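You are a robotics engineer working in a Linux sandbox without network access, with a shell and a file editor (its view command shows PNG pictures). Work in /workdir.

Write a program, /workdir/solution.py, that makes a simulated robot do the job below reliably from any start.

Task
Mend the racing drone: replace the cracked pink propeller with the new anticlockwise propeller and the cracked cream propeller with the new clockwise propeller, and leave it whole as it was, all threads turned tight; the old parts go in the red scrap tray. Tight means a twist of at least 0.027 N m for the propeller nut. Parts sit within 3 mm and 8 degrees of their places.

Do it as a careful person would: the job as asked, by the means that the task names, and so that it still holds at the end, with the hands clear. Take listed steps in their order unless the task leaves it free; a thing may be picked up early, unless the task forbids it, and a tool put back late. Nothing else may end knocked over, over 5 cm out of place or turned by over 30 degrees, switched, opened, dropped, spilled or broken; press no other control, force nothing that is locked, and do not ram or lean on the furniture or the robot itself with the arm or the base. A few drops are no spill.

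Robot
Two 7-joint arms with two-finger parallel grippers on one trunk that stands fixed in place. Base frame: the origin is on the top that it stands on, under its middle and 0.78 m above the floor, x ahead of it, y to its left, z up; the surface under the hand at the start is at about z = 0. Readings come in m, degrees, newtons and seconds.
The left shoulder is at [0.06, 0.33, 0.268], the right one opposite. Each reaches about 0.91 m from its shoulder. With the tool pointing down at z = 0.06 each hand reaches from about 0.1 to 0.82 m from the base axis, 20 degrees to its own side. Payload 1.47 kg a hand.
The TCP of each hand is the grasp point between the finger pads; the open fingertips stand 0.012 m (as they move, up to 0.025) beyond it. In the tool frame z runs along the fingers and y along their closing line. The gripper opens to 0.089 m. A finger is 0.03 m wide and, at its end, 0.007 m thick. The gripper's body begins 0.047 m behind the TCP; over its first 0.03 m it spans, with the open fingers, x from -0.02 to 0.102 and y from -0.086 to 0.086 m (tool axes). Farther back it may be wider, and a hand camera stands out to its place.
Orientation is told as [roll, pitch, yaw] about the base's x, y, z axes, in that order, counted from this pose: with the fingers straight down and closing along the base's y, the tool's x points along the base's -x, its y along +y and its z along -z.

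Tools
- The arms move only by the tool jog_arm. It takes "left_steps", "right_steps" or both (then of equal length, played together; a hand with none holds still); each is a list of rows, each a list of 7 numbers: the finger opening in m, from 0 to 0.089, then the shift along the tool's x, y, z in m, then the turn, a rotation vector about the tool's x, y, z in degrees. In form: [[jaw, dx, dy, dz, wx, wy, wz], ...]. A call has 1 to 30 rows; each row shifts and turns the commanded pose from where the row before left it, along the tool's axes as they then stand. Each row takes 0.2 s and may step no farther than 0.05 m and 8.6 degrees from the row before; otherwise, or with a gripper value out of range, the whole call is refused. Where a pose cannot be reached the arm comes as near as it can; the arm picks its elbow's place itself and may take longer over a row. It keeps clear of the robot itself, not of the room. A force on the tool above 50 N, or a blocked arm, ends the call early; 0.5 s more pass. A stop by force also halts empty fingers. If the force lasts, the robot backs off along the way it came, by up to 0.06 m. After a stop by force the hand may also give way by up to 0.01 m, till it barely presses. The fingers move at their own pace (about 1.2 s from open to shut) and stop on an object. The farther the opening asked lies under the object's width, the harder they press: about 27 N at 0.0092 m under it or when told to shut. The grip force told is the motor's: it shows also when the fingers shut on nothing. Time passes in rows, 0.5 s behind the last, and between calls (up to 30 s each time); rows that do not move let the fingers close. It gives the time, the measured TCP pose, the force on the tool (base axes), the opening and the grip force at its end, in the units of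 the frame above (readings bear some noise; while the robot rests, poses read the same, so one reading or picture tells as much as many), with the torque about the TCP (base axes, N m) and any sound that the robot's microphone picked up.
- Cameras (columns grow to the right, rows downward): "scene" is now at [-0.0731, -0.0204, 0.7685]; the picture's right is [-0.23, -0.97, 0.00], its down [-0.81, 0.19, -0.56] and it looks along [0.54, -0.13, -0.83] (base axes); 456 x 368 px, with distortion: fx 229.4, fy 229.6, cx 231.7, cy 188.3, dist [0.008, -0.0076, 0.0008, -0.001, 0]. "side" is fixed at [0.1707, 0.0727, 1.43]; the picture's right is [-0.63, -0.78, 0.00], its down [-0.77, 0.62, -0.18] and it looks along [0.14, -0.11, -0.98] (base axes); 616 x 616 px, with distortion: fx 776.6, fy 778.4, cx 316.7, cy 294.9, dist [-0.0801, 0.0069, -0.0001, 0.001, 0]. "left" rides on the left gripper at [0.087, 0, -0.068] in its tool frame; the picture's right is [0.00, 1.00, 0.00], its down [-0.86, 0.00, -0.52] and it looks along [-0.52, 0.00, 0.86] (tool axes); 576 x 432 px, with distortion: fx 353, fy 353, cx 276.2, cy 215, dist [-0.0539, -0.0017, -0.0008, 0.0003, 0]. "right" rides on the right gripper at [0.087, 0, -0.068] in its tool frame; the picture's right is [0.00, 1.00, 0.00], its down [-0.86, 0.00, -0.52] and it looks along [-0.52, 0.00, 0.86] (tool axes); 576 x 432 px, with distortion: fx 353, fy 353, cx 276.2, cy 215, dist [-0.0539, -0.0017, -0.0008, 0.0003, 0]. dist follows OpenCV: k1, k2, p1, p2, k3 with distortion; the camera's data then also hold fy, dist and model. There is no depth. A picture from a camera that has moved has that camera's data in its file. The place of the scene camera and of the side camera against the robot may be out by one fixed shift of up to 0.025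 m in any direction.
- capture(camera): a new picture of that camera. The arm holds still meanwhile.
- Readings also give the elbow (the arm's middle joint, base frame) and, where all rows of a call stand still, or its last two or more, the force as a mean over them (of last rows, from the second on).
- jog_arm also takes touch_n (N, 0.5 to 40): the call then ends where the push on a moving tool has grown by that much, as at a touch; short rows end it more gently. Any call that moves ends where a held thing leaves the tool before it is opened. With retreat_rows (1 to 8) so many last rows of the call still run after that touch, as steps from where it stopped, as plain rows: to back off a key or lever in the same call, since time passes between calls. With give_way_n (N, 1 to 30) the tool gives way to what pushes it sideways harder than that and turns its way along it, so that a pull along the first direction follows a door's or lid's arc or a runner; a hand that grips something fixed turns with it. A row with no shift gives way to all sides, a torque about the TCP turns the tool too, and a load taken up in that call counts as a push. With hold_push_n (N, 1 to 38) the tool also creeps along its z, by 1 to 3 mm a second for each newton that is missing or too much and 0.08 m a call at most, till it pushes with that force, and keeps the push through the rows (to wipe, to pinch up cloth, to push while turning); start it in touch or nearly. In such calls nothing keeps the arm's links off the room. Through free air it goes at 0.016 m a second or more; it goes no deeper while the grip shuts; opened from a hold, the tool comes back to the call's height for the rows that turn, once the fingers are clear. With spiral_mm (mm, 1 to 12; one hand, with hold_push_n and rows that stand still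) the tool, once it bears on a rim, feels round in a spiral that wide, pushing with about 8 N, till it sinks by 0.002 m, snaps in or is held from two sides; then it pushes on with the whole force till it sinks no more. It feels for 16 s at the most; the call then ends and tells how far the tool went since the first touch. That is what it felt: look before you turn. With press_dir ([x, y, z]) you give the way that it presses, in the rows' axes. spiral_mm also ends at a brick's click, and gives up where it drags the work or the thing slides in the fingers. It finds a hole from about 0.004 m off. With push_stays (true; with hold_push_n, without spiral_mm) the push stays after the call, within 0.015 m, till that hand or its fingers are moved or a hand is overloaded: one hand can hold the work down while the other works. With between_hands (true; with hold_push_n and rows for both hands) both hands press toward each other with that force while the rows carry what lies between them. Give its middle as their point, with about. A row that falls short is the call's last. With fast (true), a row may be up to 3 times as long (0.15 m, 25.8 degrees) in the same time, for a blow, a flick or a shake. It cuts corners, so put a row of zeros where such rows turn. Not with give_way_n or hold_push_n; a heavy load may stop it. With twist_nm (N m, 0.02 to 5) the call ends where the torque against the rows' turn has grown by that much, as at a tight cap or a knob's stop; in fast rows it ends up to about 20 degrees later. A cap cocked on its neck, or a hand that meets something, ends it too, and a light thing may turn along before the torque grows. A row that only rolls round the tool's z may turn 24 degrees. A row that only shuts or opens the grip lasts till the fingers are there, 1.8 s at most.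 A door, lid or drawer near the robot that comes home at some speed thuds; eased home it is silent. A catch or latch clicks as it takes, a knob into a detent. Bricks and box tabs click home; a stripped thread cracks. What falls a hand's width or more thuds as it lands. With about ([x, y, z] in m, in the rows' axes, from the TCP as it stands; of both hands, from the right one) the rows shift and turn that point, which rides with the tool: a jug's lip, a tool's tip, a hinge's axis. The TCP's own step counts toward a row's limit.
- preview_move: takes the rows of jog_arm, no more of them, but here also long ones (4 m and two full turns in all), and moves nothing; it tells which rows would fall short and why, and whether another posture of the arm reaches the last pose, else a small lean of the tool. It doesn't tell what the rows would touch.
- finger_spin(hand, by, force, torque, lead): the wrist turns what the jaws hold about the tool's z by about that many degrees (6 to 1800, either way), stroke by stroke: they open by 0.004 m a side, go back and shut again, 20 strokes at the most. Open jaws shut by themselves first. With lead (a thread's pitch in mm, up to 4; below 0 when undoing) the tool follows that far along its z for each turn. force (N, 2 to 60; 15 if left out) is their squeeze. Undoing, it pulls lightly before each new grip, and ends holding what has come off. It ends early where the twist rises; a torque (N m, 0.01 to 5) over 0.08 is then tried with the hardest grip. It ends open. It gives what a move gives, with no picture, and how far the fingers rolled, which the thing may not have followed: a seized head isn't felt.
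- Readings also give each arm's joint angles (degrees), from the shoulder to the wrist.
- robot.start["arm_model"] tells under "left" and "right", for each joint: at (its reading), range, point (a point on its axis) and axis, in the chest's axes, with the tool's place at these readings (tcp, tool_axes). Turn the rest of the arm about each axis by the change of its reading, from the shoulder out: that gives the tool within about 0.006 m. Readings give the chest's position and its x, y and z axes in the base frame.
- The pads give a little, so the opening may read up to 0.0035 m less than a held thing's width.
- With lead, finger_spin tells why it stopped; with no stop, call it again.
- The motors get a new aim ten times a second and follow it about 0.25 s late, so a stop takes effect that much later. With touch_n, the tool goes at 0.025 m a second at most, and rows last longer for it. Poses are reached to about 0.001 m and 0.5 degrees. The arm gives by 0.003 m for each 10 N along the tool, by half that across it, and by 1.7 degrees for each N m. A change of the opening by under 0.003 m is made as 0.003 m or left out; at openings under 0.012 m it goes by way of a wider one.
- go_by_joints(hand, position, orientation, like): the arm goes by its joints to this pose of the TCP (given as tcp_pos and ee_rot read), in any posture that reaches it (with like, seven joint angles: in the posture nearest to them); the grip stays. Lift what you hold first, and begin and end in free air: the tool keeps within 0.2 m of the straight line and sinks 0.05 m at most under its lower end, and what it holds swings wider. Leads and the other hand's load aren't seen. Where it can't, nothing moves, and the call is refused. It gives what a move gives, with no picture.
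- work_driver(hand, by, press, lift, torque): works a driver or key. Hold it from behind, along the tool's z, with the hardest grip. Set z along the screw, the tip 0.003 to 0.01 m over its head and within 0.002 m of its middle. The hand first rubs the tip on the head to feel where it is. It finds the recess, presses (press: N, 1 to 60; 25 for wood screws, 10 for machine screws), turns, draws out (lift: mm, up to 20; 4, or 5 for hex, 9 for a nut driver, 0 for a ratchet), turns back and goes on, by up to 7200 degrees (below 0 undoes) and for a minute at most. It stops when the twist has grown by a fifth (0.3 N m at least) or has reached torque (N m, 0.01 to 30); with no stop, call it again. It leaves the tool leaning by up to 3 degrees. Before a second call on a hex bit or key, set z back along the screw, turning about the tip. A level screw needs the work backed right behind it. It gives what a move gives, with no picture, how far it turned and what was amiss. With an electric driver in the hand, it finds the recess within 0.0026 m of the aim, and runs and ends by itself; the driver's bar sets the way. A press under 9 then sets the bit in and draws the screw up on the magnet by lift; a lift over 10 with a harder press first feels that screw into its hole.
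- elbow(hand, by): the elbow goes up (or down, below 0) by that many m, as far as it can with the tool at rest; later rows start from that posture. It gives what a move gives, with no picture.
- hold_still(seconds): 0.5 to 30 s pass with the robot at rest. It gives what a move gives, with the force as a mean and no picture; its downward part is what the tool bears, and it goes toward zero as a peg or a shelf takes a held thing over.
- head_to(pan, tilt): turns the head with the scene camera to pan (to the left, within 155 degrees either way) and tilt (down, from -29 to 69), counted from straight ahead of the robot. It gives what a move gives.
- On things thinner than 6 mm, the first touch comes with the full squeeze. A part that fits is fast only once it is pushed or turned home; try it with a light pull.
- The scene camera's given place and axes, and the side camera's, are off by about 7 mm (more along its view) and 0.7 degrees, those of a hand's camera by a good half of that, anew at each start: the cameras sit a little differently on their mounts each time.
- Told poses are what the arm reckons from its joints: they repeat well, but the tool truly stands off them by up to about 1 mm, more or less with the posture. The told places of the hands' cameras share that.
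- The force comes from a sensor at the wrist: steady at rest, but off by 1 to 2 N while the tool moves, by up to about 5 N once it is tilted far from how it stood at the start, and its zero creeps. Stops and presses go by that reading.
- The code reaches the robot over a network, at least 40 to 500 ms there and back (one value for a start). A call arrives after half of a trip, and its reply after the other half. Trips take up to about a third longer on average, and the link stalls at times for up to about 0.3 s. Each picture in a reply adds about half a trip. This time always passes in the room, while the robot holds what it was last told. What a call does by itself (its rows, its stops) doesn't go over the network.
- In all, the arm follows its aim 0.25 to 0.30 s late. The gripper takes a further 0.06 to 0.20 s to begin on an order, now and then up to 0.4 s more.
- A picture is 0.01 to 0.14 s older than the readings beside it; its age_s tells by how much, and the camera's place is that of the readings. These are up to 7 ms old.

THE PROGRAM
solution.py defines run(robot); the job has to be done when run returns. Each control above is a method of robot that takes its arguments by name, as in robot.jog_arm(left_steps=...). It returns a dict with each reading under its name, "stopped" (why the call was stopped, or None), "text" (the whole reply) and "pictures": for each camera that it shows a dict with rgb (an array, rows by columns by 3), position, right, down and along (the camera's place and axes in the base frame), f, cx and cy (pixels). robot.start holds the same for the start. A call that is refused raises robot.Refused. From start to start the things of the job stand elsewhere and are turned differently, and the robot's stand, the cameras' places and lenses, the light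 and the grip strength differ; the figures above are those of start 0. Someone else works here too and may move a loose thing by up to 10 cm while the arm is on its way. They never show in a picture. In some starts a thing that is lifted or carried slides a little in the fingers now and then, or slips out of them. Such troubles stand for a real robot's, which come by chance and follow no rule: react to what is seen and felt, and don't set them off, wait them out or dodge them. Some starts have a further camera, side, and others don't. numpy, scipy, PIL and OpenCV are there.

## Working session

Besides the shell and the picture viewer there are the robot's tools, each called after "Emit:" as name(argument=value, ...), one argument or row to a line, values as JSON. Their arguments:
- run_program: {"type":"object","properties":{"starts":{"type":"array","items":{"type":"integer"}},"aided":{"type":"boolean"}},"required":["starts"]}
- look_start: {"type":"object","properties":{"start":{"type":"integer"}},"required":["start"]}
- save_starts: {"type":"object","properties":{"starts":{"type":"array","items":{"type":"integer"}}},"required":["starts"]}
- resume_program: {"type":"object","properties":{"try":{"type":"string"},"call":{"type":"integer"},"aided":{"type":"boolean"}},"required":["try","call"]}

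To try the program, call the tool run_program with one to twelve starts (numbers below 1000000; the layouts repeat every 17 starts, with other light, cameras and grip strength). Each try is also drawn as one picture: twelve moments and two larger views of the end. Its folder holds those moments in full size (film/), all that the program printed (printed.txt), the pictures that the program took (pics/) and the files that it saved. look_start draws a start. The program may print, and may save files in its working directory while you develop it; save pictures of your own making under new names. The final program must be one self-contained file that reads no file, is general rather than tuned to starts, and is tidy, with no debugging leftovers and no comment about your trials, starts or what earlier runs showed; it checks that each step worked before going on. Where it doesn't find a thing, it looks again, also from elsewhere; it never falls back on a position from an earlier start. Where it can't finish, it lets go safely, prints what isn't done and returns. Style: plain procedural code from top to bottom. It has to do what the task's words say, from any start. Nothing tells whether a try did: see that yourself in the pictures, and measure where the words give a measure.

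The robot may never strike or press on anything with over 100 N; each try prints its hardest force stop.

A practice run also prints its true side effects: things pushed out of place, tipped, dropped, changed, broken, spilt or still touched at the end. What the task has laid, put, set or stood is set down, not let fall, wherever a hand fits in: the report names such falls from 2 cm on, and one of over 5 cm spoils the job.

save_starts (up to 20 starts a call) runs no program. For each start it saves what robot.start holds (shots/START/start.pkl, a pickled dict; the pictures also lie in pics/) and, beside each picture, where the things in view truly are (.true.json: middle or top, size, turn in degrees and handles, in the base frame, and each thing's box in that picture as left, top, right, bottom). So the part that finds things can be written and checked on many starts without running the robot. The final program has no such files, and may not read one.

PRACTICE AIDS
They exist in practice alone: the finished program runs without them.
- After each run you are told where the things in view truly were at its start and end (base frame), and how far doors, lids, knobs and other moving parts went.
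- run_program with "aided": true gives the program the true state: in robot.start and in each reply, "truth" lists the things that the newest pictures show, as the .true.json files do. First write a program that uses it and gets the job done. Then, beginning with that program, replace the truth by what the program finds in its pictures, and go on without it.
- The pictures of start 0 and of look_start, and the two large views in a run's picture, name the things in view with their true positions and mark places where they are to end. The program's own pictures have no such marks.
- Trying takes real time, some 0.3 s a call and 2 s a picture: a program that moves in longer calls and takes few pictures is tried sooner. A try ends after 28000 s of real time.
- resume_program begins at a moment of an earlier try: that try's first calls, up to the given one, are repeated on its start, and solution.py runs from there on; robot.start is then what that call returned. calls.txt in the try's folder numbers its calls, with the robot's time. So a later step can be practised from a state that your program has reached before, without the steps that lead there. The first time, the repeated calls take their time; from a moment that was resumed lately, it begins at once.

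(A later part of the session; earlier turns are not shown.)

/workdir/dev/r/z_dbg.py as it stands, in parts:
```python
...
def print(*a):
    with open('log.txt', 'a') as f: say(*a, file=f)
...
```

```bash
cd /workdir && sed -n 760,1301p solution.py
```

```text
    room = ROOM[kind]
    for turn in (0, -14, -24):
        axes = facing(now['aft'] + room['hand'][0] + turn, *room['hand'][1:])
        point = at(now[kind] + 0.056 * unit(now['aft'] + room['post']), level(-0.018)) - 0.025 * axes[:, 2]
        for shift in ((0, 0, 0), (-0.02, 0.08, -0.02), (-0.04, -0.02, -0.02), (-0.04, 0.03, -0.02), (0, 0.12, -0.01)):
            wait = point + along_drone(*np.add(room['wait'], shift))
            if go_by_joints('left', wait, axes, room['like']):
                now['way back'] = [point - 0.02 * axes[:, 2] + up(0.04), wait]
                if not (glide(now['way back'][0], axes, 'left', jaw=0.0)
                        or glide(point, axes, 'left', step=0.005, touch_n=4)
                        or np.linalg.norm(pose('left')[0] - point) > 0.005):
                    return
                unblock()
                break
    raise Setback('the left hand does not get between the blades')


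def unblock():
    if now['way back']:
        for point in now['way back']:
            glide(point, hand='left', step=0.02)
        now['way back'] = []
        stow_left()


def turn_rotor(kind, wanted, place=None):
    """Turns the motor by its nut or shaft till a blade points as wanted; tells whether it has a nut.

    With a place, the motor is also slid there.
    """
    blade = visit(kind)
    if blade is None:
        raise Setback('the %s motor carries no propeller' % kind)
    error = wrap(wanted - blade, 120)
    move(at(now[kind], level(0.04)), facing(work_heading(kind) - error / 2), jaw=0.024)
    if touch(at(now[kind], level(0.0187)), force=4, step=0.004) and here()[2] > level(0.021):
        raise Setback('the fingers do not get down to the %s nut' % kind)
    width = grip(0.001)
    if place is not None:
        touch(at(place, here()[2]), force=8, step=0.002)
        now[kind] = at(here(), 0.0)
    jog(twist(0.001, -error, 8, 0))
    grip(0.024)
    blade = visit(kind)
    if width < 0.004 or blade is None or abs(wrap(wanted - blade, 120)) > 25:
        raise Setback('the %s propeller does not turn with its motor' % kind)
    return width > 0.007


def rest_rotor(kind, place=None):
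    return turn_rotor(kind, now['aft'] + ROOM[kind]['rest'], place)


def slide_drone():
    """Slides the drone a little away, to free a nut that lies against it."""
    now['slid'] = True
    for kind, place in [(kind, now[kind] + along_drone(0, 0.022)) for kind in ROOM]:
        rest_rotor(kind, place)
    visit('pink')
    now['aft'] = direction(now['pink'] - now['cream'])


# ---------------------------------------------------------------- nuts

def twist(jaw, angle, pace, pitch=PITCH):
    """Rows that turn clockwise by angle and follow the thread."""
    count = max(1, int(np.ceil(abs(angle) / pace)))
    return [row(jaw, (0, 0, pitch * angle / 360 / count), (0, 0, angle / count))] * count


def regrip(jaw, point, heading):
    """Rows that let go of the nut, turn back and take it again."""
    origin, axes = aim()
    turn = wrap(heading_of(pose()[1]) - heading)
    count = int(abs(turn) // 24.001) + 1
    return ([row(NUT_OPEN), row(NUT_OPEN, axes.T @ (point - origin))]
            + [row(NUT_OPEN, turn=(0, 0, np.clip(turn / count, -24, 24)))] * count
            + [row(NUT_OPEN, turn=(0, 0, 0.1)), row(jaw)])


def check_nut():
    if not 0.006 < reading('width') < 0.0105:
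        raise Setback('there is no nut between the fingers')


def feel_top(kind):
    """The height of what stands highest on the motor, by a touch with the shut fingers."""
    move(at(now[kind], level(0.034)), jaw=0.0)
    grip(0.0)
    felt = touch(at(now[kind], level(0.019)))
    height = here()[2] - TIPS
    move(at(now[kind], level(0.034)))
    if not felt:
        raise Setback('the %s shaft is not to be felt' % kind)
    return height


def put_nut_down(point, axes):
    """Lowers the nut till it touches the mat, the TCP then being near point, and lets go."""
    move(at(point, level(0.038)), axes, step=0.02)
    move(point + up(0.008), axes, step=0.015)
    touch(point - up(0.004), axes)
    now['load'], now['loose nut'] = None, parking()
    grip(0.024)
    move(at(here(), level(0.03)), step=0.015)


def park_nut(aside=0.0):
    axes = facing(bearing(parking()) - 65)
    move(at(here(), level(0.038)), step=0.004)
    put_nut_down(at(parking(), MAT + 0.027) + aside * axes[:, 0], axes)


def remove_nut(kind):
    if now['attempt'] == 0:
        now['loose nut'] = parking()
        visit(kind)
        now['aft'] = direction(now['pink'] - now['cream'])
        now['shaft'] = float(np.clip(feel_top(kind), SHAFT - 0.0015, SHAFT + 0.0015))
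    if not rest_rotor(kind):
        return
    block(kind)
    for stroke in range(32):
        grasp = at(now[kind], level(0.0187 + min(0.0002 * stroke, 0.001)))
        jaw, pace = (0.0, 8) if stroke < 2 or stroke > 20 else (NUT_SHUT, 24)
        if stroke == 0:
            move(grasp, step=0.005)
        jog(regrip(jaw, grasp, work_heading(kind) - 60) + twist(jaw, -120, pace))
        check_nut()
        if stroke >= 18:
            rest = push_felt()
            glide(here() + up(0.0025), step=0.001)
            if rest - push_felt() < 1.0:
                now['load'] = 'nut'
                park_nut()
                unblock()
                return
            glide(grasp, step=0.001)
    raise Setback('the %s nut does not come off' % kind)


def pick_nut(middle, axes, aside=0.0):
    """Takes the nut off the mat, that far aside from the middle of the fingers."""
    point = at(middle, MAT + 0.0255) + aside * axes[:, 0]
    move(at(point, level(0.03)), axes, jaw=0.02)
    touch(point + up(0.006), axes, force=3, step=0.005) or touch(point, axes)
    if here()[2] > point[2] + 0.003:
        raise Setback('the fingers do not get down to the loose nut')
    grip(NUT_SHUT)
    check_nut()
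    now['load'], height = 'nut', here()[2]
    move(at(here(), level(0.038)), step=0.01)
    return height


def retrieve_nut(middle, axis, turned=()):
    """Takes a stray nut to its parking, keeping the fingers off the blades and the mat's ribs."""
    near = [kind for kind in ROOM if kind in turned or gap(middle, now[kind]) < 0.09]
    for kind in near:
        turn_rotor(kind, direction(middle - now[kind]) + 60)
    motor = min((now[kind] for kind in ROOM), key=lambda place: gap(middle, place))
    heading = direction(along_drone(0, -1) + unit(direction(middle - motor)) * (gap(middle, motor) < 0.045))
    aside = 0.008
    if (middle - parking()) @ along_drone(0, -1) > 0:
        heading += np.clip(wrap(direction(axis) - heading, 180), -45, 45) * (abs(axis[2]) < 0.5)
        aside = (-0.01, 0.0, 0.01)[now['attempt'] // 2 % 3]
    withdraw()
    swing(at(middle + aside * unit(heading), level(0.08)), facing(heading))
    move(at(middle + aside * unit(heading), level(0.03)), jaw=0.02, step=0.005, touch_n=4)
    pick_nut(middle, facing(heading), aside)
    park_nut(aside)
    for kind in near:
        rest_rotor(kind)


def ready_nut(kind):
    """Gets the loose nut to stand upright at its parking; tells its middle."""
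    now['misses'] += 1
    if now['misses'] == 3 and not now['slid']:
        slide_drone()
    if now['misses'] % 2 == 0:      # a blade may hide it
        turn_rotor(kind, now['aft'] + ROOM[kind]['rest'] + 60)
        retrieve_nut(*see_nut(), [kind])
    expected = None
    for _ in range(8):
        middle, axis = see_nut()
        if gap(middle, parking()) > 0.016:
            retrieve_nut(middle, axis)
            expected = None
            continue
        free, tipping, now['misses'] = bearing(middle) - 65, bearing(parking()) + 85, 0
        if axis[2] > 0.5:
            return middle
        # Held at the fingers' corner and tipped by 60 degrees, it falls over by a quarter turn.
        top = direction(axis)
        if axis[2] < -0.5:
            top = free
        elif expected is not None and abs(wrap(top - expected)) > 70:
            top = expected
        backward = abs(wrap(top - free)) > 97
        held = np.array([-0.0115, 0, pick_nut(middle, facing(top + 180 * backward), 0.0115) - FLAT])
        axes = facing(bearing(parking()) - 162) if backward else facing(tipping, 60)
        move(at(parking(), level(0.038)), facing(heading_of(axes)), step=0.02)
        put_nut_down(at(parking(), FLAT + 0.001) - axes @ held, axes)
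        move(at(parking(), level(0.05)), facing(heading_of(axes)))
        expected = tipping if axis[2] < -0.5 else heading_of(axes) + 180 if backward else None
    raise Setback('the nut does not stand upright')


def start_nut(kind):
    """Sets the nut on the shaft and gives it a first turn."""
    middle = ready_nut(kind)
    axes = facing(bearing(middle) - 65)
    move(at(middle, level(0.03)), axes)
    block(kind)
    foot = pick_nut(middle, axes) - MAT     # its depth under the TCP
    axes = facing(work_heading(kind) + 60)
    move(at(now[kind], level(0.038)), axes, step=0.02)
    if not see_motor(kind, look()):
        raise Setback('the %s motor is no longer where it was' % kind)
    unloaded = push_felt()
    for shift in (0.0, 0.0, 0.003, -0.003):
        place = now[kind] + shift * axes[:, 0]
        move(at(place, level(foot + 0.005)), axes, step=0.004)
        touch(at(place, level(foot - 0.009)), axes)
        sunk = here()[2] > level(foot - 0.0035) and feel_round(0.0018, unloaded) > 0.003
        if sunk or level(foot - 0.0075) < here()[2] < level(foot - 0.0035):
            now['load'] = None
            jog(twist(NUT_SHUT, 120, 24))
            now[kind] = at(here(), 0.0)
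            see_motor(kind, look(), 0.004, 0.18)
            return
    raise Setback('the nut does not go on the %s shaft' % kind)


def fit_nut(kind):
    if rest_rotor(kind):
        free_strokes = 0
        block(kind)
        move(at(now[kind], level(0.0205)), step=0.005)
    else:
        free_strokes = 14
        start_nut(kind)
    resisted = 0
    for stroke in range(30):
        grasp = at(now[kind], level(max(0.0187, 0.0205 - 0.0003 * stroke)))
        if stroke < free_strokes:
            jog(regrip(NUT_SHUT, grasp, work_heading(kind) + 60) + twist(NUT_SHUT, 120, 24))
        else:
            jog(regrip(0.0, grasp, work_heading(kind) + 60))
            resisted = resisted + 1 if jog(twist(0.0, 120, 4), twist_nm=0.035) else 0
        check_nut()
        if resisted == 2:
            break
    grip(0.024)
    move(at(now[kind], level(0.043)), step=0.01)
    unblock()
    if resisted < 2:
        raise Setback('the %s nut does not get tight' % kind)
    if visit(kind) is None or feel_top(kind) > level(0.0015):
        raise Setback('the %s nut is not down on its propeller' % kind)


# ---------------------------------------------------------------- propellers

def prop_grip(hub, blade, tilt=0.0, deep=0.007):
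    """The pose in which one finger meets the tip of this blade, and the other the two other blades."""
    axes = facing(blade + 90, tilt)
    return hub + 0.025 * unit(blade) - deep * axes[:, 2], axes


def take_prop(hub, point, axes):
    move(point + up(0.025), axes, jaw=OPEN)
    if touch(point, axes, force=2, step=0.002):
        touch(point, axes, force=3)
    if here()[2] > point[2] + 0.005 or not 0.076 < grip(PROP_SHUT) < 0.085:
        raise Setback('the fingers do not get hold of the propeller')
    now['load'], now['hub'] = 'propeller', np.array([0, -0.0243, (hub - here()) @ axes[:, 2]])


def pinch_prop(hub, blades):
    """Picks up a propeller that lies anyhow, by a blade; it then hangs on edge."""
    in_drone = off_drone(hub) < 0.22
    free = direction(hub - beside_drone(0, TRACK / 2)) if in_drone else now['aft'] + 190
    blades = sorted(blades, key=lambda blade: abs(wrap(direction(blade) - free)))
    blade, now['misses'] = blades[(0, 1, 0, 2)[now['misses'] % 4]], now['misses'] + 1
    spot = hub + (0.038 if in_drone else 0.03) * blade
    heading = bearing(spot) + np.clip(wrap(direction(blade) - bearing(spot)), -165, 165)
    point = at(spot, max(spot[2] - 0.02, -0.003) + TIPS)
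    axes = facing(heading, next((tilt for tilt in range(0, 21, 2) if in_reach(point, facing(heading, tilt))), 0))
    swing(at(off_shelf(point), max(level(0.08), point[2] + 0.05)), axes)
    move(at(point, max(level(0.045), point[2] + 0.04)), axes, jaw=0.026, step=0.005, touch_n=4)
    unloaded = push_felt()
    if touch(point, axes, force=2, step=0.003):
        touch(point, axes, force=2)
    if not 0.0005 < grip(0.0) < 0.017:
        raise Setback('the fingers do not get hold of the propeller')
    now['load'], now['hub'], low = 'propeller', axes.T @ (hub - here()), here()[2]
    move(here() + up(0.008), step=0.002)
    if in_drone and off_drone(spot) > off_drone(hub):
        touch(here() + 0.04 * at(blade, 0.1), force=5, step=0.003)
    while here()[2] < low + 0.045:
        move(here() + up(0.012), step=0.003)
        if push_felt() < unloaded - 2:
            now['load'] = None
            glide(at(here(), low + 0.008), step=0.003, touch_n=3)
            raise Setback('the fingers have caught something else with the propeller')
    withdraw()
    move(at(off_shelf(here()), level(0.125)), step=0.02)
    now['misses'] = 0


def put_prop_down(place, axes):
    move(at(place, level(0.023)), axes, step=0.025)
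    touch(at(place, level(-0.008)), axes, force=3, step=0.005) or touch(at(place, MAT + 0.012), axes)
    now['load'], now['loose propeller'] = None, at(place, 0.0)
    grip(min(now['right jaw'] + 0.04, OPEN))
    move(at(place, level(0.08)), facing(heading_of(axes)), step=0.015)


def lay_prop_flat(lean=0):
    """Lays the held propeller in the clearing; with a lean, one that hangs on edge is turned over."""
    axes = facing(now['aft'] + 203 + direction(-now['hub']))
    place = clearing() - axes @ now['hub']
    withdraw()
    move(at(place, max(here()[2], level(0.08))), axes, step=0.025)
    put_prop_down(place, axes @ Rotation.from_euler('x', lean, degrees=True).as_matrix())


def reaching(hub, blade):
    """The grip of a propeller with the least lean that the arm can reach, and that lean."""
    for tilt in range(0, 41, 2):
        point, axes = prop_grip(hub, blade, tilt)
        if in_reach(point, axes):
            return point, axes, tilt
    raise Setback('the propeller is out of reach')


def pick_prop(kind):
    """Takes the new propeller off its stand; tells the lean of the hand."""
    hub, blade, eye = find_new(kind)
    blade = bearing(hub) - 90 + wrap(blade - bearing(hub) + 90, 120)
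    point, axes, _ = reaching(hub, blade)
    swing(point + up(0.10) - 0.03 * unit(bearing(hub)), axes)
    glide(point + up(0.045), axes, jaw=OPEN, step=0.005, touch_n=3)
    picture = look()
    stars = find_stars(picture, kind, hub, 0.03)
    if not stars:
        raise Setback('the %s propeller is no longer where it was' % kind)
    if crossing(eye, hub, picture['eye'], stars[0][0])[2] < PEG - 0.009:
        now['loose propeller'] = at(hub, 0.0)
        raise Setback('the new %s propeller does not hang on its stand' % kind)
    top, score = find_hub(picture, stars[0][0] + up(0.0025), 0.007)
    now['peg'] = at(top, PEG) if score > 0.13 else stars[0][0]
    point, axes, tilt = reaching(now['peg'], blade + wrap(stars[0][1] - blade, 120))
    take_prop(now['peg'], point, axes)
    move(here() + up(0.025), step=0.003)
    withdraw()
    return tilt


def pick_laid(hub, blade):
    """Takes the propeller that lies in the clearing, with the fingertips sliding on the bench."""
    point, axes = prop_grip(hub, now['aft'] + 190 + wrap(blade - now['aft'] - 190, 120))
    swing(at(point, level(0.06)), axes)
    take_prop(hub, at(point, level(0.0155 - SHAFT)), axes)
    move(here() + up(0.025), step=0.003)
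    withdraw()


def recover_prop(kind):
    """Lays the dropped new propeller flat, the right way up, and takes it; tells the lean of the hand."""
    hub, blades = find_dropped(kind, lambda place: gap(place, now['tray']) > TRAY_SIDE / 2)
    if gap(hub, now['peg']) < 0.006:
        return pick_prop(kind)
    for lean in (0, 40, 40):
        pinch_prop(hub, blades)
        lay_prop_flat(SENSE[kind] * lean)
        hub, blade, upright = see_laid(kind)
        if upright:
            pick_laid(hub, blade)
            return 0
        blades = [unit(blade + turn) for turn in (0, 120, 240)]
    raise Setback('the new %s propeller stays upside down' % kind)


def pull_prop(kind, blade):
    """Pulls the propeller off its shaft."""
    wanted = now['aft'] + ROOM[kind]['blade']
    if abs(wrap(blade - wanted, 120)) > 35:
        turn_rotor(kind, wanted)
    point, axes = prop_grip(at(now[kind], level(-0.012)), wanted, deep=0.01)
    move(at(parking(), level(0.06)))
    swing(at(parking(), level(0.06)), axes)
    move(at(point, level(0.045)), axes, jaw=OPEN)
    picture = look()
    blade = see_blade(kind, picture) if see_motor(kind, picture) else None
    if blade is None:
        raise Setback('the %s propeller is no longer where it was' % kind)
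    seat = at(now[kind], level(-0.012))
    take_prop(seat, *prop_grip(seat, wanted + wrap(blade - wanted, 120), deep=0.01))
    move(*prop_grip(seat, wanted, deep=0.01), step=0.002)
    move(at(here(), level(0.023)), step=0.002)
    move(here() + along_drone(-0.03, -0.07), step=0.02)


def scrap_prop(kind):
    if now['attempt'] == 0:
        now['loose propeller'] = now[kind]
    find_tray()
    blade = visit(kind)
    if blade is not None:
        pull_prop(kind, blade)
    else:
        hub, blades = find_dropped(kind, lambda place: gap(place, parking()) < 0.36)
        if in_tray(hub):
            return
        pinch_prop(hub, blades)
    height = here()[2]
    for _ in range(4):
        move(at(now['tray'], height), facing(0), step=0.025)
        middle, turn, sides = find_patch(look(), 'red', now['tray'], 0.2)
        centred, now['tray'] = gap(middle, now['tray']) < 0.012, middle
        if centred and abs(sides - TRAY_SIDE).max() < 0.015:
            break
    else:
        raise Setback('the red scrap tray is no longer where it was')
    axes = facing(wrap(turn, 90))
    put_prop_down(now['tray'] - 0.6 * now['hub'][0] * axes[:, 0], axes)
    if not any(in_tray(star[0]) for star in find_stars(look(), kind, at(now['tray'], FLAT + 0.005), 0.05, 0.55)):
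        raise Setback('the cracked %s propeller is not in the tray' % kind)


def thread_prop(kind, tilt):
    """Brings the held propeller over the shaft and lowers it on."""
    point, axes = prop_grip(at(now[kind], level(0.014)), now['aft'] + ROOM[kind]['blade'], tilt, now['hub'][2])
    side = beside_drone(-0.01, -0.08)
    move(at(side, level(0.08)), axes, step=0.025)
    move(at(side, point[2]), axes, step=0.005, touch_n=4)
    move(point + along_drone(0, -0.025), axes, step=0.005, touch_n=4)
    move(point, axes, step=0.005, touch_n=4)
    hub = axes @ now['hub']     # from the TCP
    for _ in range(5):
        picture = look()
        if not see_motor(kind, picture):
            raise Setback('the %s motor is no longer where it was' % kind)
        top, score = find_hub(picture, here() + hub + up(0.0025), 0.008)
        if score > 0.13:
            hub = at(top - here(), hub[2])
        move(at(here(), level(0.012) - hub[2]), axes, step=0.003)
        move(at(now[kind], level(0.012)) - hub, axes, step=0.003)
        unloaded = push_felt()
        touch(at(now[kind], level(-0.012)) - hub, axes)
        threaded = level(-0.004) - hub[2]
        if here()[2] > threaded and feel_round(0.002, unloaded) < 0.004 and here()[2] > threaded:
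            hub[2] = level(0.004) - here()[2]       # it rests on the shaft's end
            continue
        touch(here() - up(0.012), axes, force=3)
        now['load'], now['loose propeller'] = None, now[kind]
        grip(OPEN)
        move(here() + up(0.03), step=0.01)
        return
    raise Setback('the new %s propeller does not go on its shaft' % kind)


def fit_prop(kind):
    if visit(kind) is None:
        now['snapped'] = False
        if now['loose propeller'] is None and now['attempt'] >= 3:
            now['loose propeller'] = beside_drone(*STAND)
        thread_prop(kind, pick_prop(kind) if now['loose propeller'] is None else recover_prop(kind))
        if visit(kind) is None:
            raise Setback('the new %s propeller is not on its motor' % kind)
    for force in (14, 22, 30):
        move(at(now[kind], level(0.035)), jaw=0.0105)
        grip(0.0105)
        touch(at(now[kind], level(0.008)), force=force)
        grip(0.03)
        blade = visit(kind)
        if now['snapped']:
            break
    turn_rotor(kind, (blade or 0.0) + 50)       # only a propeller that is home follows its motor


# ---------------------------------------------------------------- the job

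def survey(_):
    grip(0.0)
    find_drone(find_mat(), cracked=True)
    calibrate()


def let_go():
    """Sets down what is held and takes both hands out of the drone."""
    try:
        if now['load'] == 'nut':
            park_nut()
        elif now['load']:
            lay_prop_flat()
    except Setback:
        if now['load']:
            glide(at(here(), FLAT + TIPS), step=0.003, touch_n=2)
            now['loose ' + now['load']], now['load'] = at(here(), 0.0), None
    grip(OPEN if now['right jaw'] > 0.05 else 0.024)
    glide(at(here(), max(here()[2], level(0.045))), step=0.01)
    if here()[2] < level(0.04):
        glide(at(off_shelf(here()), level(0.08)), facing(bearing(here())), step=0.005, touch_n=6)
    unblock()


def run(robot):
    now.clear()
    now.update({'robot': robot, 'reply': robot.start, 'mount': np.zeros(6), 'shaft': SHAFT,
                'load': None, 'snapped': False, 'slid': False, 'way back': [], 'peg': np.zeros(3)})
    for hand in SHOULDER:
        now[hand + ' aim'], now[hand + ' jaw'] = pose(hand), min(OPEN, float(reading('width', hand)))
    steps = [('finding the drone', survey, None)]
    for kind in ROOM:
        steps += [('taking off the %s nut' % kind, remove_nut, kind),
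                  ('scrapping the cracked %s propeller' % kind, scrap_prop, kind),
                  ('fitting the new %s propeller' % kind, fit_prop, kind),
                  ('tightening the %s nut' % kind, fit_nut, kind)]
    try:
        stow_left()
        while steps:
            name, step, kind = steps[0]
            now['loose propeller'], now['misses'] = None, 0
            for now['attempt'] in range(9):
                try:
                    step(kind)
                    break
                except (Setback, robot.Refused) as setback:
                    print('While %s: %s.' % (name, setback))
                    let_go()
            else:
                raise Setback('nine attempts have failed')
            steps.pop(0)
        withdraw()
        move(at(parking(), level(0.12)))
        print('Both propellers are replaced and their nuts are tight.')
    except (Setback, robot.Refused) as trouble:
        print('Stopped: %s. Not done: %s.' % (trouble, '; '.join(step[0] for step in steps) or 'moving clear'))
```

```bash
cd /workdir && python - <<'E'
import ast,re
s=open('solution.py').read()
t=ast.parse(s)
names=[]
for n in t.body:
    if isinstance(n,(ast.FunctionDef,ast.ClassDef)): names.append(n.name)
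    elif isinstance(n,ast.Assign):
        for x in ast.walk(n.targets[0]):
            if isinstance(x,ast.Name): names.append(x.id)
print([n for n in names if len(re.findall(r'\b'+n+r'\b',s))<2])
print([w for w in ('open(','truth','imwrite','save','pickle','import os') if w in s])
print(max(len(l) for l in s.splitlines()))
E
cp -r dev/r dev/r_056; md5sum solution.py; python -c "print([(n,n%17) for n in range(408,425)])"
```

```text
['run']
[]
118
83551a84a22b1fa338d8f31920bacadf  solution.py
[(408, 0), (409, 1), (410, 2), (411, 3), (412, 4), (413, 5), (414, 6), (415, 7), (416, 8), (417, 9), (418, 10), (419, 11), (420, 12), (421, 13), (422, 14), (423, 15), (424, 16)]
```

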